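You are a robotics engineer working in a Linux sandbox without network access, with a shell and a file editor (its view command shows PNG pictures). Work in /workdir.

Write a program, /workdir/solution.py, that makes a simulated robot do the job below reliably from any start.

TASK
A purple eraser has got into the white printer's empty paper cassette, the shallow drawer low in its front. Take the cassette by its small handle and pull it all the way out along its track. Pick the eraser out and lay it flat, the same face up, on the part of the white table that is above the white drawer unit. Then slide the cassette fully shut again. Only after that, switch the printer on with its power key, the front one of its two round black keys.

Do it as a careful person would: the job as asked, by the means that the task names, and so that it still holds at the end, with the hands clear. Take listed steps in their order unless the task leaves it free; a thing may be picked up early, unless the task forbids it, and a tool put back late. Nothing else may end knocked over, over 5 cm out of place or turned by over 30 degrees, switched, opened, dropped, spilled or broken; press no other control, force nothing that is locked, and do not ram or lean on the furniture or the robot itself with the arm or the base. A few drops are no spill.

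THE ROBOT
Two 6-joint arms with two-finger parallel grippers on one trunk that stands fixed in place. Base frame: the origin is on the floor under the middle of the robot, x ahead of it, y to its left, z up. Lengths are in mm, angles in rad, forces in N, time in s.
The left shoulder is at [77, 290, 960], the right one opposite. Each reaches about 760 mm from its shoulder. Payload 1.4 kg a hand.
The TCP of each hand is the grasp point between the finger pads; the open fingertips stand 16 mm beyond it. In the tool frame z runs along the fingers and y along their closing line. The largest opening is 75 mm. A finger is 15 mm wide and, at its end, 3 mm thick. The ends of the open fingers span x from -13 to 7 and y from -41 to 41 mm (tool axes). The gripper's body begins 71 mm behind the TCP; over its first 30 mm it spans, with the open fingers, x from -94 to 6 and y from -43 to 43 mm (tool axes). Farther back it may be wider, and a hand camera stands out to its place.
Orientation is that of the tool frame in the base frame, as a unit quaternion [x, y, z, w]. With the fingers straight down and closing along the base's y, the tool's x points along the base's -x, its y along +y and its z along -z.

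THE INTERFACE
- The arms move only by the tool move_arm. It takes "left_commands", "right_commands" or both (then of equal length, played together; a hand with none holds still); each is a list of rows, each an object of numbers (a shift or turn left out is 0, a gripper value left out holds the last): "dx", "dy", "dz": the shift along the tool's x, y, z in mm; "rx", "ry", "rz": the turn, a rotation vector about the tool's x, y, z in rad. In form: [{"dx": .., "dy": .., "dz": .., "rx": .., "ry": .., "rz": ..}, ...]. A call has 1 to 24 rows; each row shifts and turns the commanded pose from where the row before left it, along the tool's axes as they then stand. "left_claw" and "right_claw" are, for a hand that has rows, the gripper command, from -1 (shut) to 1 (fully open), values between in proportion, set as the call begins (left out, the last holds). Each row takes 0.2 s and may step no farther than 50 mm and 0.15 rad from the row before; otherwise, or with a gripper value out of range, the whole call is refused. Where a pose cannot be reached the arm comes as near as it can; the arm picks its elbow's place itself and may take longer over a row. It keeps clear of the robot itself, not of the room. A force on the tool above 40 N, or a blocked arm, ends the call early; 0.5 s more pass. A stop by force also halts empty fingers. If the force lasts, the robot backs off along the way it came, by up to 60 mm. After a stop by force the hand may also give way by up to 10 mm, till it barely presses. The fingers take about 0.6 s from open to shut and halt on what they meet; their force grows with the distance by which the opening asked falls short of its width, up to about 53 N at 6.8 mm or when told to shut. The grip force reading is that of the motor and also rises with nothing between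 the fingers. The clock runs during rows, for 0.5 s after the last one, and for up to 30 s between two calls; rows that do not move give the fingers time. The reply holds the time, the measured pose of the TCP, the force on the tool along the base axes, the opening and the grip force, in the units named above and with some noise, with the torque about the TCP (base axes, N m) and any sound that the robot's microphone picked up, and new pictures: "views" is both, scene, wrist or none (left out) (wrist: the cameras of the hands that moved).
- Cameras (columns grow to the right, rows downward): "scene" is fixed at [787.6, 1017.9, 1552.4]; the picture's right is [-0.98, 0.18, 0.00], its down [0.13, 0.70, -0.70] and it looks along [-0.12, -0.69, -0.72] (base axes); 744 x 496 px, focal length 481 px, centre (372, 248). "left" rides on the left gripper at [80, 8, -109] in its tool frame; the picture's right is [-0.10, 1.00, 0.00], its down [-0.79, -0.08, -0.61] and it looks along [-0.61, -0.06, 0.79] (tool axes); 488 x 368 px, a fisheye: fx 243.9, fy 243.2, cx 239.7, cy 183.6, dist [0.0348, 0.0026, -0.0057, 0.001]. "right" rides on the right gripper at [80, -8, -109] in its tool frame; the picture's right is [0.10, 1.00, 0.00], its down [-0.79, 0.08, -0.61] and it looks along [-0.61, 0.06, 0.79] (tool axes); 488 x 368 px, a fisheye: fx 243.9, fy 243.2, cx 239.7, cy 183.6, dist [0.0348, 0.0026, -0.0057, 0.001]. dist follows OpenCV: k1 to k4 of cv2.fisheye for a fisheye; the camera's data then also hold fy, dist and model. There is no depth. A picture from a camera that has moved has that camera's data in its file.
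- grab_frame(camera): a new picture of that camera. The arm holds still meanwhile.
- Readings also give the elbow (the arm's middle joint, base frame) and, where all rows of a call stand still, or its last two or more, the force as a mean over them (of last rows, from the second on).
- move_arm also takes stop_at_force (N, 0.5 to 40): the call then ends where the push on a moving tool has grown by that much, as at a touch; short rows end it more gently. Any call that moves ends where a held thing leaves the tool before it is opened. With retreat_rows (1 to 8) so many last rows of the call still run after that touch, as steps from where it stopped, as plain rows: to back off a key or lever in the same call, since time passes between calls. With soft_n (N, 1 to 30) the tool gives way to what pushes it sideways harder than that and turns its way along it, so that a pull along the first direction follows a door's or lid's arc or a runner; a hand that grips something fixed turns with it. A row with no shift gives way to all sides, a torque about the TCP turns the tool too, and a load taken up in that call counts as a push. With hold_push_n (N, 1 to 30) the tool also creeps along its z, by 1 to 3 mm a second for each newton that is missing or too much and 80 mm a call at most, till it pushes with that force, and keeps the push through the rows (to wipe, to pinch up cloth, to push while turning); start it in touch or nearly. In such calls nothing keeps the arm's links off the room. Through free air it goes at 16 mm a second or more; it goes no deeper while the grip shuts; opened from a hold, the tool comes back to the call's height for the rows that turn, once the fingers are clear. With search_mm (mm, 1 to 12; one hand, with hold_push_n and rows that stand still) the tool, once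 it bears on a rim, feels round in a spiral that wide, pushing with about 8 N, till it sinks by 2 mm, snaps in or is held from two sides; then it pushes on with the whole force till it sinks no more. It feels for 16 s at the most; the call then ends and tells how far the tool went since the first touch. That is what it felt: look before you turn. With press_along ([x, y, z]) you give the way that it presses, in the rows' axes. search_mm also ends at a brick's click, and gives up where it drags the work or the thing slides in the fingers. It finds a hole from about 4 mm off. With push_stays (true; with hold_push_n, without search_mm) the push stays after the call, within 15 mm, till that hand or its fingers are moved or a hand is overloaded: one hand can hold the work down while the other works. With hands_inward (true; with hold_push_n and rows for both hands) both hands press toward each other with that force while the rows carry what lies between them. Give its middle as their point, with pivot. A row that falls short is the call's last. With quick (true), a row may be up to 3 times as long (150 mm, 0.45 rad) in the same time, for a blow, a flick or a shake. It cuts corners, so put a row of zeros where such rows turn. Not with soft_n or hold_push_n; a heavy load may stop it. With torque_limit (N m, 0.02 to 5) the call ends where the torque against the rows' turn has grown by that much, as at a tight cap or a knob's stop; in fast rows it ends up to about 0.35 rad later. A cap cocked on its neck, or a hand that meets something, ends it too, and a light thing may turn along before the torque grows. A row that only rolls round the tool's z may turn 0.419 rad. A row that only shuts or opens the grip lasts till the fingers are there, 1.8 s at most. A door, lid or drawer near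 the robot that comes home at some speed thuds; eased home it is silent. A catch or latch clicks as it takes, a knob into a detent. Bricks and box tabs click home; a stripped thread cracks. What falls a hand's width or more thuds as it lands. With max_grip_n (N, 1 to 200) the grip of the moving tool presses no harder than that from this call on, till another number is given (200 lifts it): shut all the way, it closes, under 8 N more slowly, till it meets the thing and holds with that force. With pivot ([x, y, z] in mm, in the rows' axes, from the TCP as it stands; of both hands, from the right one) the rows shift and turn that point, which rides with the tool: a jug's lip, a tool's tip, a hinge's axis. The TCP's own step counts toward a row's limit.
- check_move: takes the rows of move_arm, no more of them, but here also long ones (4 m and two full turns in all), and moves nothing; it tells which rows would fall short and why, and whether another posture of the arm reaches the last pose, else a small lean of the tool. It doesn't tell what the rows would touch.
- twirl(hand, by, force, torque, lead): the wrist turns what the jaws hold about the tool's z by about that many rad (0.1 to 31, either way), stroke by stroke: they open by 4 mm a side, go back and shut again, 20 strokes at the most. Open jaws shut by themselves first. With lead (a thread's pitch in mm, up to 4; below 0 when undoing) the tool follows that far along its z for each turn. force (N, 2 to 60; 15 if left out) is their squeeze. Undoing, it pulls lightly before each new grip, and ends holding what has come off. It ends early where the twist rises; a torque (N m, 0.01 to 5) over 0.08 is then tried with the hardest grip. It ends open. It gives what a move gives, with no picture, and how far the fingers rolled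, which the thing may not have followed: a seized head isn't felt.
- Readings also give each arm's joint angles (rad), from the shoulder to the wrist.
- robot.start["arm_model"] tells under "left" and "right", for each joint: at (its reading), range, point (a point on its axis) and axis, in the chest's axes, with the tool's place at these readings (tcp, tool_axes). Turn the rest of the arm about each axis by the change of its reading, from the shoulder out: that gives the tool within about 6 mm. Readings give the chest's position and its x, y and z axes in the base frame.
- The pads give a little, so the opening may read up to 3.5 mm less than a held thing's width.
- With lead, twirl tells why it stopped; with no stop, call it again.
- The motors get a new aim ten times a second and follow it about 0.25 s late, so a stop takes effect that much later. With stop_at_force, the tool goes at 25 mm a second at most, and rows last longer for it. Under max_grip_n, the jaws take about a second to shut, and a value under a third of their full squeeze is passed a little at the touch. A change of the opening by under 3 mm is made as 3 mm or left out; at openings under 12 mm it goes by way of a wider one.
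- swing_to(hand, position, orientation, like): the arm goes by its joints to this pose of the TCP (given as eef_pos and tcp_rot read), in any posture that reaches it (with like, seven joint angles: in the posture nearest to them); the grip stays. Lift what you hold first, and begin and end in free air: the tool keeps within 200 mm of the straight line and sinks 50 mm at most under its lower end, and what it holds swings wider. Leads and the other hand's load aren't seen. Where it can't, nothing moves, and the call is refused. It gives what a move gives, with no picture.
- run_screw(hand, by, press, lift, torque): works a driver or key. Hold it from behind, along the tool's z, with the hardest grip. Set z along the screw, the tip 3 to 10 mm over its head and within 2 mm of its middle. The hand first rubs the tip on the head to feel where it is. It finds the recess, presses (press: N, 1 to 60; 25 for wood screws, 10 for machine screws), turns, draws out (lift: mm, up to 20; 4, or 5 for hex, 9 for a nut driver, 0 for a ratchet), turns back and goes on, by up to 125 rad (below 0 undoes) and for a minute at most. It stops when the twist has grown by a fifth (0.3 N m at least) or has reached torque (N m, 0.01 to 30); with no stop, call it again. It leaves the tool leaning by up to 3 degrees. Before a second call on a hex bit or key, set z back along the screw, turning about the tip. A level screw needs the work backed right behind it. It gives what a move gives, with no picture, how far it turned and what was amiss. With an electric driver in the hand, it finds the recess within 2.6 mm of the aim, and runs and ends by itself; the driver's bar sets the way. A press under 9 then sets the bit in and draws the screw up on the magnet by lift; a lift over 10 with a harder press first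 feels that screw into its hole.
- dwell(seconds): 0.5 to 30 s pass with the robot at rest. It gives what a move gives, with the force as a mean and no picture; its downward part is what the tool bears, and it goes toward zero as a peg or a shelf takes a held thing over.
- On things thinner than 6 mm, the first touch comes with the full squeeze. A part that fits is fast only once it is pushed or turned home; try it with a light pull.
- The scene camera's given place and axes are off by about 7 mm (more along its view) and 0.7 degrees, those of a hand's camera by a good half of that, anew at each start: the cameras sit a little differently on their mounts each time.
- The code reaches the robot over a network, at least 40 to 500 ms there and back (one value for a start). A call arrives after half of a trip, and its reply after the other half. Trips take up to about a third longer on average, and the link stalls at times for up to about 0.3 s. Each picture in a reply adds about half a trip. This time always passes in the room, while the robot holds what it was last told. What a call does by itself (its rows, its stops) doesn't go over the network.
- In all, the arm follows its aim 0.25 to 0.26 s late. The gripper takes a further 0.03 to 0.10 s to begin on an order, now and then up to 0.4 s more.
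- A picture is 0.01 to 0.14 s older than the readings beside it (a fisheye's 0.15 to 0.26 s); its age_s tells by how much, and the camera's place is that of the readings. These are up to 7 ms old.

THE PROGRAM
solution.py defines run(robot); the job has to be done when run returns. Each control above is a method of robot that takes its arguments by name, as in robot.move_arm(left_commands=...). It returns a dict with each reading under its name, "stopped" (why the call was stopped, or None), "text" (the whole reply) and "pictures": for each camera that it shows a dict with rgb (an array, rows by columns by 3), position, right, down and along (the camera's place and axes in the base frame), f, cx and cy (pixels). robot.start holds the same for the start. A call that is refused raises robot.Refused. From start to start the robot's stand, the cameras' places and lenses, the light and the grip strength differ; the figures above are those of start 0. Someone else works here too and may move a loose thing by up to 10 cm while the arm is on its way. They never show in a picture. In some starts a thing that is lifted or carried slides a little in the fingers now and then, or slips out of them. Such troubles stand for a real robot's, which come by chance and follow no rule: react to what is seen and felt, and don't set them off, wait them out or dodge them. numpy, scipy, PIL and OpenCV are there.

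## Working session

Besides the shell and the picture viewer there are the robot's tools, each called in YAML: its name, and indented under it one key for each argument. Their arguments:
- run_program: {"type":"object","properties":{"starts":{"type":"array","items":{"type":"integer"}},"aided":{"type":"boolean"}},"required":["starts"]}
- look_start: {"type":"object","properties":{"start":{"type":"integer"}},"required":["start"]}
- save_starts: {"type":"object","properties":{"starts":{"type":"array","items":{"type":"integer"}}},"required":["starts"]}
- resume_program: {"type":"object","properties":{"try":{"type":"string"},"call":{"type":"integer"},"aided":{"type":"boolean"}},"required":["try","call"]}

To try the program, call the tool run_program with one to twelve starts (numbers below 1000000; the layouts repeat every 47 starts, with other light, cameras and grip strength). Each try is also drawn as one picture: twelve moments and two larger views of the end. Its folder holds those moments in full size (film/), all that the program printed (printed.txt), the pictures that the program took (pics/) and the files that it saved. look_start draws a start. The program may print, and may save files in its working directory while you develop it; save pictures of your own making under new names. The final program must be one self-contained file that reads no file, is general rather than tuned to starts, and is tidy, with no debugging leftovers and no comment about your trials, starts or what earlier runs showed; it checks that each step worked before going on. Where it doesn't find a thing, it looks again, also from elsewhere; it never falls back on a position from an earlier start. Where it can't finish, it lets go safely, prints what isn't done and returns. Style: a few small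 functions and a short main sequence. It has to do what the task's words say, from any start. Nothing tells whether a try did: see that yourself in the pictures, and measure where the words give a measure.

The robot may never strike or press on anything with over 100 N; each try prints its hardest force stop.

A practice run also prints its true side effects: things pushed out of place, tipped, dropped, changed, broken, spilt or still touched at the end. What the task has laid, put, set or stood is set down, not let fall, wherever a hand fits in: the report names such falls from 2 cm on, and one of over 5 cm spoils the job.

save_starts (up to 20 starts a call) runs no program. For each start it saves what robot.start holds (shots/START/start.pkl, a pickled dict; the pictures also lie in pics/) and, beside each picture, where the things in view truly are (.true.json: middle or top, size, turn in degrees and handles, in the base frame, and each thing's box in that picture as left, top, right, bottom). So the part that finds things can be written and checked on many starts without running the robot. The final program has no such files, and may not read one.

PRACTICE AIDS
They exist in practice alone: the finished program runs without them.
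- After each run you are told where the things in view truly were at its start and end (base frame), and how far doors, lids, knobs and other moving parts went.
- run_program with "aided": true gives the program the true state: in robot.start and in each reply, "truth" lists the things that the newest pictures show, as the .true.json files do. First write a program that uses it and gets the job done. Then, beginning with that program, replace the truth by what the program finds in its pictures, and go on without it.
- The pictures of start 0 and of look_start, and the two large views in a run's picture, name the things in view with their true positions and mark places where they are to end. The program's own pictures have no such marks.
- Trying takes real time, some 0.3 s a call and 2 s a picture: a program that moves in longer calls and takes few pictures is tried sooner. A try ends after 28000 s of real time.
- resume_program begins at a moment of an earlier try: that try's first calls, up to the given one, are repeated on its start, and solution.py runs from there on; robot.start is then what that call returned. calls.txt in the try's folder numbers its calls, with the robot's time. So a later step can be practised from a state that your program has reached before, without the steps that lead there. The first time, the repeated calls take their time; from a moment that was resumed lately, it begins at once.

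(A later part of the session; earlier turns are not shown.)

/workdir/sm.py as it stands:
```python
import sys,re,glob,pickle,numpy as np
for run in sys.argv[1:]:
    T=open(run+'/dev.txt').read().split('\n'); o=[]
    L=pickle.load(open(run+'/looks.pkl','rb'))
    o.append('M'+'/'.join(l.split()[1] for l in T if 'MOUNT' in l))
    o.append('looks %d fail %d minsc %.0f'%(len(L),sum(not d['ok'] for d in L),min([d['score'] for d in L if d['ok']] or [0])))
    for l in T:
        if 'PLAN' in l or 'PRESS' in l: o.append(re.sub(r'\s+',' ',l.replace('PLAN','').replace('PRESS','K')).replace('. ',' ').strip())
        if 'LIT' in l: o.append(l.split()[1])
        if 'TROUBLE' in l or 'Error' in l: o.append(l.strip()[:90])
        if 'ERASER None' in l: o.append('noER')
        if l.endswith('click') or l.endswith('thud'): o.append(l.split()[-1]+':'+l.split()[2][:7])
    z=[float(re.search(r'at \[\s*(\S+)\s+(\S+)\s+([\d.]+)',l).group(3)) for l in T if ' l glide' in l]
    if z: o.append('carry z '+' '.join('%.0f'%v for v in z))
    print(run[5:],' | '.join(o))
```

run_program:
  starts: [300,301,302,303,304,305,306,307,308,309,310,311]

```text
start 300: the program ran to its end; ended at 430 s after 304 calls; force stops 0; side effects: none; picture: runs/031_start300/film.png
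truly, at the start (base frame, mm): printer paper cassette middle [750.0, -133.0, 770.0], slid to 0.0 (shut 0.0, open 125.0); white table top [750.0, 380.0, 757.0], turned -90.0 degrees; printer power key middle [724.0, -25.0, 817.0], slid to -0.0 (shut 0.0, open 2.0); hole punch lever middle [710.0, 162.0, 815.0], turned to -0.0 degrees (shut 0.0, open 16.0)
truly, at the end (base frame, mm): printer paper cassette middle [750.0, -133.0, 770.0], slid to 0.2 (shut 0.0, open 125.0); eraser middle [678.0, 411.0, 763.0], turned 1.0 degrees; white table top [750.0, 380.0, 757.0], turned -90.0 degrees; printer power key middle [724.0, -25.0, 817.0], slid to -0.0 (shut 0.0, open 2.0); roll end cap middle [582.0, -552.0, 908.0], turned -90.0 degrees; roll end cap middle [584.0, -604.0, 909.0], turned -90.0 degrees; hole punch lever middle [710.0, 162.0, 815.0], turned to -0.0 degrees (shut 0.0, open 16.0)
truly, parts that move: printer paper cassette slides from 0 (shut) to 125 (open) mm: 0 at the start, 0 to 125 on the way, 0.2 at the end; printer power key slides from 0 (shut) to 2 (open) mm: -0 at the start, -0 to 0.9 on the way, -0 at the end; hole punch lever turns from 0 (shut) to 16 (open) degrees: -0 at the start, -0 to -0 on the way, -0 at the end; printer print key slides from 0 (shut) to 2 (open) mm: -0 at the start, -0 to -0 on the way, -0 at the end; stapler arm turns from 0 (shut) to 9 (open) degrees: -0 at the start, -0 to -0 on the way, -0 at the end; printer lid turns from 0 (shut) to 85 (open) degrees: -0 at the start, -0 to -0 on the way, -0 at the end; top white drawer unit drawer slides from 0 (shut) to 265 (open) mm: 0 at the start, 0 to 0 on the way, 0 at the end; swatch book cover turns from 0 (shut) to 180 (open) degrees: -0 at the start, -0 to -0 on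 the way, -0 at the end
staged (-20, -44)
trouble: the eraser has been moved
trouble: the eraser has been moved

start 301: the program ran to its end; ended at 269 s after 207 calls; force stops 0; side effects: none; picture: runs/031_start301/film.png
truly, at the start (base frame, mm): printer paper cassette middle [700.0, -133.0, 770.0], slid to 0.0 (shut 0.0, open 125.0); white table top [700.0, 380.0, 757.0], turned -90.0 degrees; printer power key middle [674.0, -25.0, 817.0], slid to -0.0 (shut 0.0, open 2.0); hole punch lever middle [660.0, 162.0, 815.0], turned to -0.0 degrees (shut 0.0, open 16.0)
truly, at the end (base frame, mm): printer paper cassette middle [700.0, -133.0, 770.0], slid to 0.1 (shut 0.0, open 125.0); eraser middle [630.0, 420.0, 763.0], turned 0.0 degrees; white table top [700.0, 380.0, 757.0], turned -90.0 degrees; printer power key middle [674.0, -25.0, 817.0], slid to -0.0 (shut 0.0, open 2.0); roll end cap middle [532.0, -552.0, 908.0], turned -90.0 degrees; roll end cap middle [534.0, -604.0, 909.0], turned -90.0 degrees; hole punch lever middle [660.0, 162.0, 815.0], turned to -0.0 degrees (shut 0.0, open 16.0); printer lid middle [734.0, -270.0, 842.0], turned to -0.0 degrees (shut 0.0, open 85.0); hole punch middle [670.0, 160.0, 776.0], turned -100.0 degrees; roll end cap middle [531.0, -686.0, 917.0], turned -90.0 degrees; glitter gold vinyl roll middle [696.0, -552.0, 908.0], turned -90.0 degrees
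truly, parts that move: printer paper cassette slides from 0 (shut) to 125 (open) mm: 0 at the start, 0 to 125 on the way, 0.1 at the end; printer power key slides from 0 (shut) to 2 (open) mm: -0 at the start, -0 to 0.6 on the way, -0 at the end; hole punch lever turns from 0 (shut) to 16 (open) degrees: -0 at the start, -0 to -0 on the way, -0 at the end; printer print key slides from 0 (shut) to 2 (open) mm: -0 at the start, -0 to -0 on the way, -0 at the end; stapler arm turns from 0 (shut) to 9 (open) degrees: -0 at the start, -0 to -0 on the way, -0 at the end; printer lid turns from 0 (shut) to 85 (open) degrees: -0 at the start, -0 to -0 on the way, -0 at the end; top white drawer unit drawer slides from 0 (shut) to 265 (open) mm: 0 at the start, 0 to 0 on the way, 0 at the end; swatch book cover turns from 0 (shut) to 180 (open) degrees: -0 at the start, -0 to -0 on the way, -0 at the end
staged (-20, 44)
trouble: the eraser has been moved

start 302: the program ran to its end; ended at 380 s after 282 calls; force stops 0; side effects: none; picture: runs/031_start302/film.png
truly, at the start (base frame, mm): printer paper cassette middle [750.0, -83.0, 770.0], slid to 0.0 (shut 0.0, open 125.0); white table top [750.0, 430.0, 757.0], turned -90.0 degrees; printer power key middle [724.0, 25.0, 817.0], slid to -0.0 (shut 0.0, open 2.0); hole punch lever middle [710.0, 212.0, 815.0], turned to -0.0 degrees (shut 0.0, open 16.0)
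truly, at the end (base frame, mm): printer paper cassette middle [750.0, -83.0, 770.0], slid to 0.2 (shut 0.0, open 125.0); eraser middle [667.0, 482.0, 763.0], turned 2.0 degrees; white table top [750.0, 430.0, 757.0], turned -90.0 degrees; printer power key middle [724.0, 25.0, 817.0], slid to -0.0 (shut 0.0, open 2.0); roll end cap middle [582.0, -502.0, 908.0], turned -90.0 degrees; roll end cap middle [584.0, -554.0, 909.0], turned -90.0 degrees; hole punch lever middle [710.0, 212.0, 815.0], turned to -0.0 degrees (shut 0.0, open 16.0); roll end cap middle [581.0, -636.0, 917.0], turned -90.0 degrees; roll end cap middle [579.0, -641.0, 857.0], turned -90.0 degrees
truly, parts that move: printer paper cassette slides from 0 (shut) to 125 (open) mm: 0 at the start, 0 to 125 on the way, 0.2 at the end; printer power key slides from 0 (shut) to 2 (open) mm: -0 at the start, -0 to 0.5 on the way, -0 at the end; hole punch lever turns from 0 (shut) to 16 (open) degrees: -0 at the start, -0 to -0 on the way, -0 at the end; printer print key slides from 0 (shut) to 2 (open) mm: -0 at the start, -0 to -0 on the way, -0 at the end; printer lid turns from 0 (shut) to 85 (open) degrees: -0 at the start, -0 to -0 on the way, -0 at the end; stapler arm turns from 0 (shut) to 9 (open) degrees: -0 at the start, -0 to -0 on the way, -0 at the end; top white drawer unit drawer slides from 0 (shut) to 265 (open) mm: 0 at the start, 0 to 0 on the way, 0 at the end; swatch book cover turns from 0 (shut) to 180 (open) degrees: -0 at the start, -0 to -0 on the way, -0 at the end
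staged (-8, -44)

start 303: the program ran to its end; ended at 348 s after 272 calls; force stops 0; side effects: none; picture: runs/031_start303/film.png
truly, at the start (base frame, mm): printer paper cassette middle [700.0, -83.0, 770.0], slid to 0.0 (shut 0.0, open 125.0); white table top [700.0, 430.0, 757.0], turned -90.0 degrees; printer power key middle [674.0, 25.0, 817.0], slid to -0.0 (shut 0.0, open 2.0); roll end cap middle [532.0, -502.0, 908.0], turned -90.0 degrees
truly, at the end (base frame, mm): printer paper cassette middle [700.0, -83.0, 770.0], slid to 0.1 (shut 0.0, open 125.0); eraser middle [625.0, 467.0, 763.0], turned 0.0 degrees; white table top [700.0, 430.0, 757.0], turned -90.0 degrees; printer power key middle [674.0, 25.0, 817.0], slid to -0.0 (shut 0.0, open 2.0); roll end cap middle [532.0, -502.0, 908.0], turned -90.0 degrees; roll end cap middle [534.0, -554.0, 909.0], turned -90.0 degrees; hole punch lever middle [660.0, 212.0, 815.0], turned to -0.0 degrees (shut 0.0, open 16.0); roll end cap middle [531.0, -636.0, 917.0], turned -90.0 degrees; hole punch middle [670.0, 210.0, 776.0], turned -100.0 degrees; roll end cap middle [529.0, -641.0, 857.0], turned -90.0 degrees; glitter gold vinyl roll middle [696.0, -502.0, 908.0], turned -90.0 degrees; printer lid middle [733.0, -220.0, 842.0], turned to -0.0 degrees (shut 0.0, open 85.0); pale vinyl roll middle [713.0, -501.0, 965.0], turned -90.0 degrees; pearl vinyl roll middle [718.0, -502.0, 1018.0], turned -90.0 degrees; matt red vinyl roll middle [708.0, -505.0, 851.0], turned -90.0 degrees; roll end cap middle [532.0, -690.0, 973.0], turned -90.0 degrees
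truly, parts that move: printer paper cassette slides from 0 (shut) to 125 (open) mm: 0 at the start, 0 to 125 on the way, 0.1 at the end; printer power key slides from 0 (shut) to 2 (open) mm: -0 at the start, -0 to 1.1 on the way, -0 at the end; hole punch lever turns from 0 (shut) to 16 (open) degrees: -0 at the start, -0 to -0 on the way, -0 at the end; printer print key slides from 0 (shut) to 2 (open) mm: -0 at the start, -0 to -0 on the way, -0 at the end; stapler arm turns from 0 (shut) to 9 (open) degrees: -0 at the start, -0 to -0 on the way, -0 at the end; printer lid turns from 0 (shut) to 85 (open) degrees: -0 at the start, -0 to -0 on the way, -0 at the end; top white drawer unit drawer slides from 0 (shut) to 265 (open) mm: 0 at the start, 0 to 0 on the way, 0 at the end; swatch book cover turns from 0 (shut) to 180 (open) degrees: -0 at the start, -0 to -0 on the way, -0 at the end
staged (2, -36)

start 304: the program ran to its end; ended at 102 s after 75 calls; force stops 1, the hardest at 40 N; side effects: none; picture: runs/031_start304/film.png
truly, at the start (base frame, mm): printer paper cassette middle [650.0, -133.0, 770.0], slid to 0.0 (shut 0.0, open 125.0); white table top [650.0, 380.0, 757.0], turned -90.0 degrees; printer power key middle [624.0, -25.0, 817.0], slid to -0.0 (shut 0.0, open 2.0); hole punch lever middle [610.0, 162.0, 815.0], turned to -0.0 degrees (shut 0.0, open 16.0); hole punch middle [620.0, 160.0, 776.0], turned -100.0 degrees; printer print key middle [664.0, -25.0, 831.0], slid to -0.0 (shut 0.0, open 2.0); printer lid middle [684.0, -270.0, 842.0], turned to -0.0 degrees (shut 0.0, open 85.0)
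truly, at the end (base frame, mm): printer paper cassette middle [525.0, -133.0, 770.0], slid to 125.0 (shut 0.0, open 125.0); eraser middle [555.0, -153.0, 775.0], turned -92.0 degrees; white table top [650.0, 380.0, 757.0], turned -90.0 degrees; printer power key middle [624.0, -25.0, 817.0], slid to -0.0 (shut 0.0, open 2.0); roll end cap middle [482.0, -552.0, 908.0], turned -90.0 degrees; hole punch lever middle [610.0, 162.0, 815.0], turned to -0.0 degrees (shut 0.0, open 16.0); roll end cap middle [484.0, -604.0, 909.0], turned -90.0 degrees; printer lid middle [684.0, -270.0, 842.0], turned to -0.0 degrees (shut 0.0, open 85.0); hole punch middle [620.0, 160.0, 776.0], turned -100.0 degrees; glitter gold vinyl roll middle [646.0, -552.0, 908.0], turned -90.0 degrees; stapler arm middle [700.0, 348.0, 798.0], turned to -0.0 degrees (shut 0.0, open 9.0); pale vinyl roll middle [663.0, -551.0, 965.0], turned -90.0 degrees; roll end cap middle [481.0, -686.0, 917.0], turned -90.0 degrees; stapler middle [700.0, 350.0, 773.0], turned -82.0 degrees; transfer printer middle [695.0, -244.0, 813.0], turned -90.0 degrees; pearl vinyl roll middle [668.0, -552.0, 1018.0], turned -90.0 degrees
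truly, parts that move: printer paper cassette slides from 0 (shut) to 125 (open) mm: 0 at the start, 0 to 125 on the way, 125 at the end; printer power key slides from 0 (shut) to 2 (open) mm: -0 at the start, -0 to -0 on the way, -0 at the end; hole punch lever turns from 0 (shut) to 16 (open) degrees: -0 at the start, -0 to -0 on the way, -0 at the end; printer print key slides from 0 (shut) to 2 (open) mm: -0 at the start, -0 to -0 on the way, -0 at the end; printer lid turns from 0 (shut) to 85 (open) degrees: -0 at the start, -0 to -0 on the way, -0 at the end; stapler arm turns from 0 (shut) to 9 (open) degrees: -0 at the start, -0 to -0 on the way, -0 at the end; top white drawer unit drawer slides from 0 (shut) to 265 (open) mm: 0 at the start, 0 to 0 on the way, 0 at the end; swatch book cover turns from 0 (shut) to 180 (open) degrees: -0 at the start, -0 to -0 on the way, -0 at the end
trouble: the right arm was stopped: stopped in row 2 (right hand): the force on the tool passed its limit at 40 N (the readings are from after the stop); the commanded pose is now the measured one
Stopped because the right arm was stopped: stopped in row 2 (right hand): the force on the tool passed its limit at 40 N (the readings are from after the stop); the commanded pose is now the measured one. Not done: lay the eraser on the table, shut the cassette, switch the printer on

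start 305: the program ran to its end; ended at 398 s after 292 calls; force stops 0; side effects: none; picture: runs/031_start305/film.png
truly, at the start (base frame, mm): printer paper cassette middle [750.0, -133.0, 770.0], slid to 0.0 (shut 0.0, open 125.0); white table top [750.0, 380.0, 757.0], turned -90.0 degrees; printer power key middle [724.0, -25.0, 817.0], slid to -0.0 (shut 0.0, open 2.0)
truly, at the end (base frame, mm): printer paper cassette middle [749.0, -133.0, 770.0], slid to 0.1 (shut 0.0, open 125.0); eraser middle [676.0, 412.0, 763.0], turned 1.0 degrees; white table top [750.0, 380.0, 757.0], turned -90.0 degrees; printer power key middle [723.0, -26.0, 817.0], slid to -0.0 (shut 0.0, open 2.0); roll end cap middle [582.0, -552.0, 908.0], turned -90.0 degrees; roll end cap middle [584.0, -604.0, 909.0], turned -90.0 degrees; hole punch lever middle [710.0, 162.0, 815.0], turned to -0.0 degrees (shut 0.0, open 16.0)
truly, parts that move: printer paper cassette slides from 0 (shut) to 125 (open) mm: 0 at the start, 0 to 125 on the way, 0.1 at the end; printer power key slides from 0 (shut) to 2 (open) mm: -0 at the start, -0 to 0.7 on the way, -0 at the end; hole punch lever turns from 0 (shut) to 16 (open) degrees: -0 at the start, -0 to -0 on the way, -0 at the end; printer print key slides from 0 (shut) to 2 (open) mm: -0 at the start, -0 to -0 on the way, -0 at the end; stapler arm turns from 0 (shut) to 9 (open) degrees: -0 at the start, -0 to -0 on the way, -0 at the end; printer lid turns from 0 (shut) to 85 (open) degrees: -0 at the start, -0 to -0 on the way, -0 at the end; top white drawer unit drawer slides from 0 (shut) to 265 (open) mm: 0 at the start, 0 to 0 on the way, 0 at the end; swatch book cover turns from 0 (shut) to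 180 (open) degrees: -0 at the start, -0 to -0 on the way, -0 at the end
staged (22, -25)

start 306: the program ran to its end; ended at 399 s after 260 calls; force stops 1, the hardest at 41 N; side effects: none; picture: runs/031_start306/film.png
truly, at the start (base frame, mm): printer paper cassette middle [700.0, -133.0, 770.0], slid to 0.0 (shut 0.0, open 125.0); white table top [700.0, 380.0, 757.0], turned -90.0 degrees; printer power key middle [674.0, -25.0, 817.0], slid to -0.0 (shut 0.0, open 2.0); hole punch lever middle [660.0, 162.0, 815.0], turned to -0.0 degrees (shut 0.0, open 16.0); hole punch middle [670.0, 160.0, 776.0], turned -100.0 degrees
truly, at the end (base frame, mm): printer paper cassette middle [699.0, -133.0, 770.0], slid to 0.1 (shut 0.0, open 125.0); eraser middle [620.0, 406.0, 763.0], turned 1.0 degrees; white table top [700.0, 380.0, 757.0], turned -90.0 degrees; printer power key middle [673.0, -26.0, 817.0], slid to -0.0 (shut 0.0, open 2.0); roll end cap middle [532.0, -552.0, 908.0], turned -90.0 degrees; roll end cap middle [534.0, -604.0, 909.0], turned -90.0 degrees; hole punch lever middle [660.0, 162.0, 815.0], turned to -0.0 degrees (shut 0.0, open 16.0); printer lid middle [733.0, -270.0, 842.0], turned to -0.0 degrees (shut 0.0, open 85.0); hole punch middle [670.0, 160.0, 776.0], turned -100.0 degrees; roll end cap middle [531.0, -686.0, 917.0], turned -90.0 degrees; glitter gold vinyl roll middle [696.0, -552.0, 908.0], turned -90.0 degrees
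truly, parts that move: printer paper cassette slides from 0 (shut) to 125 (open) mm: 0 at the start, 0 to 125 on the way, 0.1 at the end; printer power key slides from 0 (shut) to 2 (open) mm: -0 at the start, -0 to 0.9 on the way, -0 at the end; hole punch lever turns from 0 (shut) to 16 (open) degrees: -0 at the start, -0 to -0 on the way, -0 at the end; printer print key slides from 0 (shut) to 2 (open) mm: -0 at the start, -0 to -0 on the way, -0 at the end; stapler arm turns from 0 (shut) to 9 (open) degrees: -0 at the start, -0 to -0 on the way, -0 at the end; printer lid turns from 0 (shut) to 85 (open) degrees: -0 at the start, -0 to -0 on the way, -0 at the end; top white drawer unit drawer slides from 0 (shut) to 265 (open) mm: 0 at the start, 0 to 0 on the way, 0 at the end; swatch book cover turns from 0 (shut) to 180 (open) degrees: -0 at the start, -0 to -0 on the way, -0 at the end
staged (-8, 44)
trouble: the right arm was stopped: stopped in row 6 (right hand): the force on the tool passed its limit at 41 N (the readings are from after the stop); the commanded pose is now the measured one
trouble: the fingers don't get down beside the eraser

start 307: the program ran to its end; ended at 501 s after 358 calls; force stops 0; side effects: none; picture: runs/031_start307/film.png
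truly, at the start (base frame, mm): printer paper cassette middle [750.0, -83.0, 770.0], slid to 0.0 (shut 0.0, open 125.0); white table top [750.0, 430.0, 757.0], turned -90.0 degrees; printer power key middle [724.0, 25.0, 817.0], slid to -0.0 (shut 0.0, open 2.0)
truly, at the end (base frame, mm): printer paper cassette middle [750.0, -83.0, 770.0], slid to 0.2 (shut 0.0, open 125.0); eraser middle [690.0, 469.0, 763.0], turned 179.0 degrees; white table top [750.0, 430.0, 757.0], turned -90.0 degrees; printer power key middle [725.0, 25.0, 817.0], slid to -0.0 (shut 0.0, open 2.0); roll end cap middle [582.0, -502.0, 908.0], turned -90.0 degrees; roll end cap middle [584.0, -554.0, 909.0], turned -90.0 degrees; hole punch lever middle [710.0, 212.0, 815.0], turned to -0.0 degrees (shut 0.0, open 16.0); roll end cap middle [581.0, -636.0, 917.0], turned -90.0 degrees; roll end cap middle [579.0, -641.0, 857.0], turned -90.0 degrees
truly, parts that move: printer paper cassette slides from 0 (shut) to 125 (open) mm: 0 at the start, 0 to 125 on the way, 0.2 at the end; printer power key slides from 0 (shut) to 2 (open) mm: -0 at the start, -0 to 0.6 on the way, -0 at the end; hole punch lever turns from 0 (shut) to 16 (open) degrees: -0 at the start, -0 to -0 on the way, -0 at the end; printer print key slides from 0 (shut) to 2 (open) mm: -0 at the start, -0 to -0 on the way, -0 at the end; printer lid turns from 0 (shut) to 85 (open) degrees: -0 at the start, -0 to -0 on the way, -0 at the end; stapler arm turns from 0 (shut) to 9 (open) degrees: -0 at the start, -0 to -0 on the way, -0 at the end; top white drawer unit drawer slides from 0 (shut) to 265 (open) mm: 0 at the start, 0 to 0 on the way, 0 at the end; swatch book cover turns from 0 (shut) to 180 (open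) degrees: -0 at the start, -0 to -0 on the way, -0 at the end
staged (32, 44)
trouble: the handle was missed
trouble: the handle was missed

start 308: the program ran to its end; ended at 108 s after 65 calls; force stops 1, the hardest at 44 N; side effects: none; picture: runs/031_start308/film.png
truly, at the start (base frame, mm): printer paper cassette middle [700.0, -83.0, 770.0], slid to 0.0 (shut 0.0, open 125.0); white table top [700.0, 430.0, 757.0], turned -90.0 degrees; printer power key middle [674.0, 25.0, 817.0], slid to -0.0 (shut 0.0, open 2.0); roll end cap middle [532.0, -502.0, 908.0], turned -90.0 degrees; roll end cap middle [534.0, -554.0, 909.0], turned -90.0 degrees; roll end cap middle [531.0, -636.0, 917.0], turned -90.0 degrees; roll end cap middle [532.0, -690.0, 973.0], turned -90.0 degrees; roll end cap middle [529.0, -641.0, 857.0], turned -90.0 degrees; roll end cap middle [542.0, -694.0, 1027.0], turned -90.0 degrees; roll end cap middle [536.0, -696.0, 911.0], turned -90.0 degrees; hole punch lever middle [660.0, 212.0, 815.0], turned to -0.0 degrees (shut 0.0, open 16.0); hole punch middle [670.0, 210.0, 776.0], turned -100.0 degrees
truly, at the end (base frame, mm): printer paper cassette middle [575.0, -83.0, 770.0], slid to 125.0 (shut 0.0, open 125.0); eraser middle [634.0, -74.0, 775.0], turned -86.0 degrees; white table top [700.0, 430.0, 757.0], turned -90.0 degrees; printer power key middle [674.0, 25.0, 817.0], slid to -0.0 (shut 0.0, open 2.0); roll end cap middle [532.0, -502.0, 908.0], turned -90.0 degrees; roll end cap middle [534.0, -554.0, 909.0], turned -90.0 degrees; hole punch lever middle [660.0, 212.0, 815.0], turned to -0.0 degrees (shut 0.0, open 16.0); roll end cap middle [531.0, -636.0, 917.0], turned -90.0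 degrees; hole punch middle [670.0, 210.0, 776.0], turned -100.0 degrees; roll end cap middle [529.0, -641.0, 857.0], turned -90.0 degrees; glitter gold vinyl roll middle [696.0, -502.0, 908.0], turned -90.0 degrees; printer lid middle [733.0, -220.0, 842.0], turned to -0.0 degrees (shut 0.0, open 85.0); pale vinyl roll middle [713.0, -501.0, 965.0], turned -90.0 degrees; pearl vinyl roll middle [718.0, -502.0, 1018.0], turned -90.0 degrees; roll end cap middle [532.0, -690.0, 973.0], turned -90.0 degrees; matt red vinyl roll middle [708.0, -505.0, 851.0], turned -90.0 degrees
truly, parts that move: printer paper cassette slides from 0 (shut) to 125 (open) mm: 0 at the start, 0 to 125 on the way, 125 at the end; printer power key slides from 0 (shut) to 2 (open) mm: -0 at the start, -0 to -0 on the way, -0 at the end; hole punch lever turns from 0 (shut) to 16 (open) degrees: -0 at the start, -0 to -0 on the way, -0 at the end; printer print key slides from 0 (shut) to 2 (open) mm: -0 at the start, -0 to -0 on the way, -0 at the end; stapler arm turns from 0 (shut) to 9 (open) degrees: -0 at the start, -0 to -0 on the way, -0 at the end; printer lid turns from 0 (shut) to 85 (open) degrees: -0 at the start, -0 to -0 on the way, -0 at the end; top white drawer unit drawer slides from 0 (shut) to 265 (open) mm: 0 at the start, 0 to 0 on the way, 0 at the end; swatch book cover turns from 0 (shut) to 180 (open) degrees: -0 at the start, -0 to -0 on the way, -0 at the end
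trouble: the right arm was stopped: stopped in row 7 (right hand): the force on the tool passed its limit at 44 N (the readings are from after the stop); the commanded pose is now the measured one
Stopped because the right arm was stopped: stopped in row 7 (right hand): the force on the tool passed its limit at 44 N (the readings are from after the stop); the commanded pose is now the measured one. Not done: lay the eraser on the table, shut the cassette, switch the printer on

start 309: the program ran to its end; ended at 295 s after 214 calls; force stops 0; side effects: none; picture: runs/031_start309/film.png
truly, at the start (base frame, mm): printer paper cassette middle [650.0, -133.0, 770.0], slid to 0.0 (shut 0.0, open 125.0); white table top [650.0, 380.0, 757.0], turned -90.0 degrees; printer power key middle [624.0, -25.0, 817.0], slid to -0.0 (shut 0.0, open 2.0); hole punch lever middle [610.0, 162.0, 815.0], turned to -0.0 degrees (shut 0.0, open 16.0); printer print key middle [664.0, -25.0, 831.0], slid to -0.0 (shut 0.0, open 2.0); printer lid middle [684.0, -270.0, 842.0], turned to -0.0 degrees (shut 0.0, open 85.0); hole punch middle [620.0, 160.0, 776.0], turned -100.0 degrees
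truly, at the end (base frame, mm): printer paper cassette middle [650.0, -133.0, 770.0], slid to 0.1 (shut 0.0, open 125.0); eraser middle [573.0, 395.0, 763.0], turned 0.0 degrees; white table top [650.0, 380.0, 757.0], turned -90.0 degrees; printer power key middle [624.0, -25.0, 817.0], slid to -0.0 (shut 0.0, open 2.0); roll end cap middle [482.0, -552.0, 908.0], turned -90.0 degrees; roll end cap middle [484.0, -604.0, 909.0], turned -90.0 degrees; hole punch lever middle [610.0, 162.0, 815.0], turned to -0.0 degrees (shut 0.0, open 16.0); printer lid middle [684.0, -270.0, 842.0], turned to -0.0 degrees (shut 0.0, open 85.0); hole punch middle [620.0, 160.0, 776.0], turned -100.0 degrees; glitter gold vinyl roll middle [646.0, -552.0, 908.0], turned -90.0 degrees; stapler arm middle [700.0, 348.0, 798.0], turned to -0.0 degrees (shut 0.0, open 9.0); pale vinyl roll middle [663.0, -551.0, 965.0], turned -90.0 degrees; roll end cap middle [481.0, -686.0, 917.0], turned -90.0 degrees; transfer printer middle [695.0, -244.0, 813.0], turned -90.0 degrees; pearl vinyl roll middle [668.0, -552.0, 1018.0], turned -90.0 degrees; stapler middle [700.0, 350.0, 773.0], turned -82.0 degrees
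truly, parts that move: printer paper cassette slides from 0 (shut) to 125 (open) mm: 0 at the start, 0 to 125 on the way, 0.1 at the end; printer power key slides from 0 (shut) to 2 (open) mm: -0 at the start, -0 to 0.5 on the way, -0 at the end; hole punch lever turns from 0 (shut) to 16 (open) degrees: -0 at the start, -0 to -0 on the way, -0 at the end; printer print key slides from 0 (shut) to 2 (open) mm: -0 at the start, -0 to -0 on the way, -0 at the end; printer lid turns from 0 (shut) to 85 (open) degrees: -0 at the start, -0 to -0 on the way, -0 at the end; stapler arm turns from 0 (shut) to 9 (open) degrees: -0 at the start, -0 to -0 on the way, -0 at the end; top white drawer unit drawer slides from 0 (shut) to 265 (open) mm: 0 at the start, 0 to 0 on the way, 0 at the end; swatch book cover turns from 0 (shut) to 180 (open) degrees: -0 at the start, -0 to -0 on the way, -0 at the end
staged (-27, -44)

start 310: the program ran to its end; ended at 308 s after 235 calls; force stops 0; side effects: none; picture: runs/031_start310/film.png
truly, at the start (base frame, mm): printer paper cassette middle [750.0, -133.0, 770.0], slid to 0.0 (shut 0.0, open 125.0); white table top [750.0, 380.0, 757.0], turned -90.0 degrees; printer power key middle [724.0, -25.0, 817.0], slid to -0.0 (shut 0.0, open 2.0); hole punch lever middle [710.0, 162.0, 815.0], turned to -0.0 degrees (shut 0.0, open 16.0)
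truly, at the end (base frame, mm): printer paper cassette middle [749.0, -133.0, 770.0], slid to 0.2 (shut 0.0, open 125.0); eraser middle [675.0, 415.0, 763.0], turned -180.0 degrees; white table top [750.0, 380.0, 757.0], turned -90.0 degrees; printer power key middle [724.0, -25.0, 817.0], slid to -0.0 (shut 0.0, open 2.0); roll end cap middle [582.0, -552.0, 908.0], turned -90.0 degrees; roll end cap middle [584.0, -604.0, 909.0], turned -90.0 degrees; hole punch lever middle [710.0, 162.0, 815.0], turned to -0.0 degrees (shut 0.0, open 16.0)
truly, parts that move: printer paper cassette slides from 0 (shut) to 125 (open) mm: 0 at the start, 0 to 125 on the way, 0.2 at the end; printer power key slides from 0 (shut) to 2 (open) mm: -0 at the start, -0 to 0.5 on the way, -0 at the end; hole punch lever turns from 0 (shut) to 16 (open) degrees: -0 at the start, -0 to -0 on the way, -0 at the end; printer print key slides from 0 (shut) to 2 (open) mm: -0 at the start, -0 to -0 on the way, -0 at the end; stapler arm turns from 0 (shut) to 9 (open) degrees: -0 at the start, -0 to -0 on the way, -0 at the end; printer lid turns from 0 (shut) to 85 (open) degrees: -0 at the start, -0 to -0 on the way, -0 at the end; top white drawer unit drawer slides from 0 (shut) to 265 (open) mm: 0 at the start, 0 to 0 on the way, 0 at the end; swatch book cover turns from 0 (shut) to 180 (open) degrees: -0 at the start, -0 to -0 on the way, -0 at the end
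staged (5, 30)

start 311: the program ran to its end; ended at 501 s after 293 calls; force stops 0; side effects: none; picture: runs/031_start311/film.png
truly, at the start (base frame, mm): printer paper cassette middle [700.0, -133.0, 770.0], slid to 0.0 (shut 0.0, open 125.0); white table top [700.0, 380.0, 757.0], turned -90.0 degrees; printer power key middle [674.0, -25.0, 817.0], slid to -0.0 (shut 0.0, open 2.0); hole punch lever middle [660.0, 162.0, 815.0], turned to -0.0 degrees (shut 0.0, open 16.0)
truly, at the end (base frame, mm): printer paper cassette middle [700.0, -133.0, 770.0], slid to 0.2 (shut 0.0, open 125.0); eraser middle [625.0, 414.0, 763.0], turned 1.0 degrees; white table top [700.0, 380.0, 757.0], turned -90.0 degrees; printer power key middle [674.0, -25.0, 817.0], slid to -0.0 (shut 0.0, open 2.0); roll end cap middle [532.0, -552.0, 908.0], turned -90.0 degrees; roll end cap middle [534.0, -604.0, 909.0], turned -90.0 degrees; hole punch lever middle [660.0, 162.0, 815.0], turned to -0.0 degrees (shut 0.0, open 16.0); hole punch middle [670.0, 160.0, 776.0], turned -100.0 degrees; printer lid middle [734.0, -270.0, 842.0], turned to -0.0 degrees (shut 0.0, open 85.0); roll end cap middle [531.0, -686.0, 917.0], turned -90.0 degrees; glitter gold vinyl roll middle [696.0, -552.0, 908.0], turned -90.0 degrees
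truly, parts that move: printer paper cassette slides from 0 (shut) to 125 (open) mm: 0 at the start, 0 to 125 on the way, 0.2 at the end; printer power key slides from 0 (shut) to 2 (open) mm: -0 at the start, -0 to 0.5 on the way, -0 at the end; hole punch lever turns from 0 (shut) to 16 (open) degrees: -0 at the start, -0 to -0 on the way, -0 at the end; printer print key slides from 0 (shut) to 2 (open) mm: -0 at the start, -0 to -0 on the way, -0 at the end; stapler arm turns from 0 (shut) to 9 (open) degrees: -0 at the start, -0 to -0 on the way, -0 at the end; printer lid turns from 0 (shut) to 85 (open) degrees: -0 at the start, -0 to -0 on the way, -0 at the end; top white drawer unit drawer slides from 0 (shut) to 265 (open) mm: 0 at the start, 0 to 0 on the way, 0 at the end; swatch book cover turns from 0 (shut) to 180 (open) degrees: -0 at the start, -0 to -0 on the way, -0 at the end
staged (32, -5)
trouble: the right arm was stopped: stopped in row 3 (right hand): the held thing left the tool; the commanded pose is now the measured one
trouble: the eraser is not in the hand
```

```bash
cd /workdir; python3 sm.py runs/031_start* | cut -c1-700
```

```text
031_start300 M0.97/0.98 | looks 29 fail 2 minsc 35 | [-22 -44.] 270 right [ 45 65 -25 -15 0 0 0.] to [-51 -14.] 6s | noER | TROUBLE the eraser has been moved | [-22 -44.] 271 right [ 45 66 -25 -15 0 0 0.] to [-51 -14.] 6s | noER | TROUBLE the eraser has been moved | [-22 -44.] 270 swing 23s | [-24 -47.] 313 right [ 54 -37 10 0 0 7 0.] to [-52 32.] 1s | [-49 31.] 321 left [ 54 -39 0 0 0 0 0.] to [ 10 554.] 0s | click:run_cas | K right [ 50.6 105 830.6] 66 | -0.215 | click:sink_to | -0.349 | carry z 813 789 792 787 792 796 797
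031_start301 M0.98/0.97 | looks 23 fail 0 minsc 34 | [-21 45.] 271 left [ 54 -59 30 -15 0 0 0.] to [ 10 548.] 1s | TROUBLE the eraser has been moved | [-21 45.] 271 left [ 54 -64 25 -15 0 0 0.] to [ 10 548.] 1s | click:run_cas | K right [ 52.4 105.7 831.7] 57 | -0.266 | click:sink_to | -0.432 | carry z 812 789 791 790 790 798 791
031_start302 M0.98/0.95 | looks 30 fail 5 minsc 56 | [-11 -44.] 271 swing 8s | [-10 -45.] 309 right [ 45 -26 25 0 0 19 0.] to [-45 0.] 2s | [-42 1.] 335 left [ 54 -25 0 15 0 0 0.] to [ 10 555.] 1s | click:run_cas | K left [ 50.1 111.2 830.2] 69 | -0.224 | click:sink_to | -0.321 | carry z 812 790 790 788 791 798 794
031_start303 M0.97/0.96 | looks 25 fail 0 minsc 44 | [ 1 -38.] 271 swing 6s | [ -3 -44.] 302 right [ 45 -28 30 0 0 25 0.] to [-52 32.] 0s | [-41 24.] 321 left [ 39 -39 0 0 0 0 0.] to [ 10 554.] 0s | click:run_cas | K left [ 52.4 110.3 831.7] 57 | -0.209 | click:sink_to | -0.359 | carry z 815 789 794 788 792 800 791
031_start304 M0.96/0.97 | looks 10 fail 0 minsc 58 | TROUBLE the right arm was stopped: stopped in row 2 (right hand): the force on the tool pa
031_start305 M0.95/0.96 | looks 25 fail 0 minsc 42 | [ 21 -30.] 271 right [60 -4 -5 8 0 35 1.] to [-37 -0.] 1s | [-31 1.] 269 right [36 -1 0 0 0 0 1.] to [-52 32.] 2s | [-51 33.] 320 left [ 57 -40 0 0 0 0 0.] to [ 10 543.] 2s | click:run_cas | K right [ 50.1 104.8 830.2] 69 | -0.226 | click:sink_to | -0.395 | carry z 810 789 792 789 787 800 795
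031_start306 M0.96/0.98 | looks 25 fail 1 minsc 33 | [-10 43.] 271 right [ 39 81 -10 -15 4 4 0.] to [-47 -15.] 8s | TROUBLE the right arm was stopped: stopped in row 6 (right hand): the force on the tool pa | [-10 43.] 271 left [ 54 -59 30 -15 -4 4 0.] to [-53 13.] 5s | TROUBLE the fingers don't get down beside the eraser | [-38 48.] 322 left [ 48 -38 0 -15 0 0 0.] to [ 10 546.] 0s | click:run_cas | K right [ 53 106 832.] 54 | -0.215 | click:sink_to | -0.38 | carry z 814 789 790 793 790 795 794
031_start307 M0.97/0.97 | looks 36 fail 0 minsc 50 | noER | [25 48.] 304 swing 5s | [27 45.] 329 swing 4s | [24 46.] 220 right [ 60 10 -30 15 0 56 0.] to [-30 3.] 1s | TROUBLE the handle was missed | TROUBLE the handle was missed | [-38 2.] 189 left [ 54 -21 -30 15 0 0 0.] to [ 10 553.] 2s | click:run_cas | K left [ 50.1 111.2 830.2] 69 | -0.212 | click:sink_to | -0.32 | carry z 812 790 790 787 790 802 791
031_start308 M0.97/0.97 | looks 10 fail 0 minsc 58 | TROUBLE the right arm was stopped: stopped in row 7 (right hand): the force on the tool pa
031_start309 M0.96/0.96 | looks 25 fail 4 minsc 36 | [-28 -44.] 270 left [ 54 -70 20 0 0 0 0.] to [ 10 546.] 1s | click:run_cas | K right [ 55 106.8 832.7] 45 | -0.22 | click:sink_to | -0.567 | carry z 812 791 790 790 787 793 795
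031_start310 M0.96/0.96 | looks 23 fail 0 minsc 42 | [-25 17.] 219 right [54 39 0 0 0 8 0.] to [-52 32.] 2s | [-44 36.] 140 left [ 57 -40 0 0 0 0 0.] to [ 10 551.] 2s | click:run_cas | K right [ 50.6 105 830.6] 66 | -0.234 | click:sink_to | -0.405 | carry z 813 788 791 790 787 794 797
031_start311 M0.97/0.96 | looks 27 fail 0 minsc 35 | [29 -1.] 270 swing 6s | [ 25 -43.] 302 swing 5s | [ 19 -59.] -17 right [ 51 -17 0 22 0 54 0.] to [-24 -7.] 1s | TROUBLE the right arm was stopped: stopped in row 3 (right hand): the held thing left the  | [-29 -45.] 340 right [ 39 -20 0 0 0 6 0.] to [-52 32.] 1s | TROUBLE the eraser is not in the hand | [-15 21.] 341 left [ 54 -19 0 0 0 20 0.] to [ 10 552.] 0s | click:run_cas | K right [ 53 106 832.] 54 | -0.219 | click:sink_to | -0.384 | carry z 812 791 787 791 789 796 795
```

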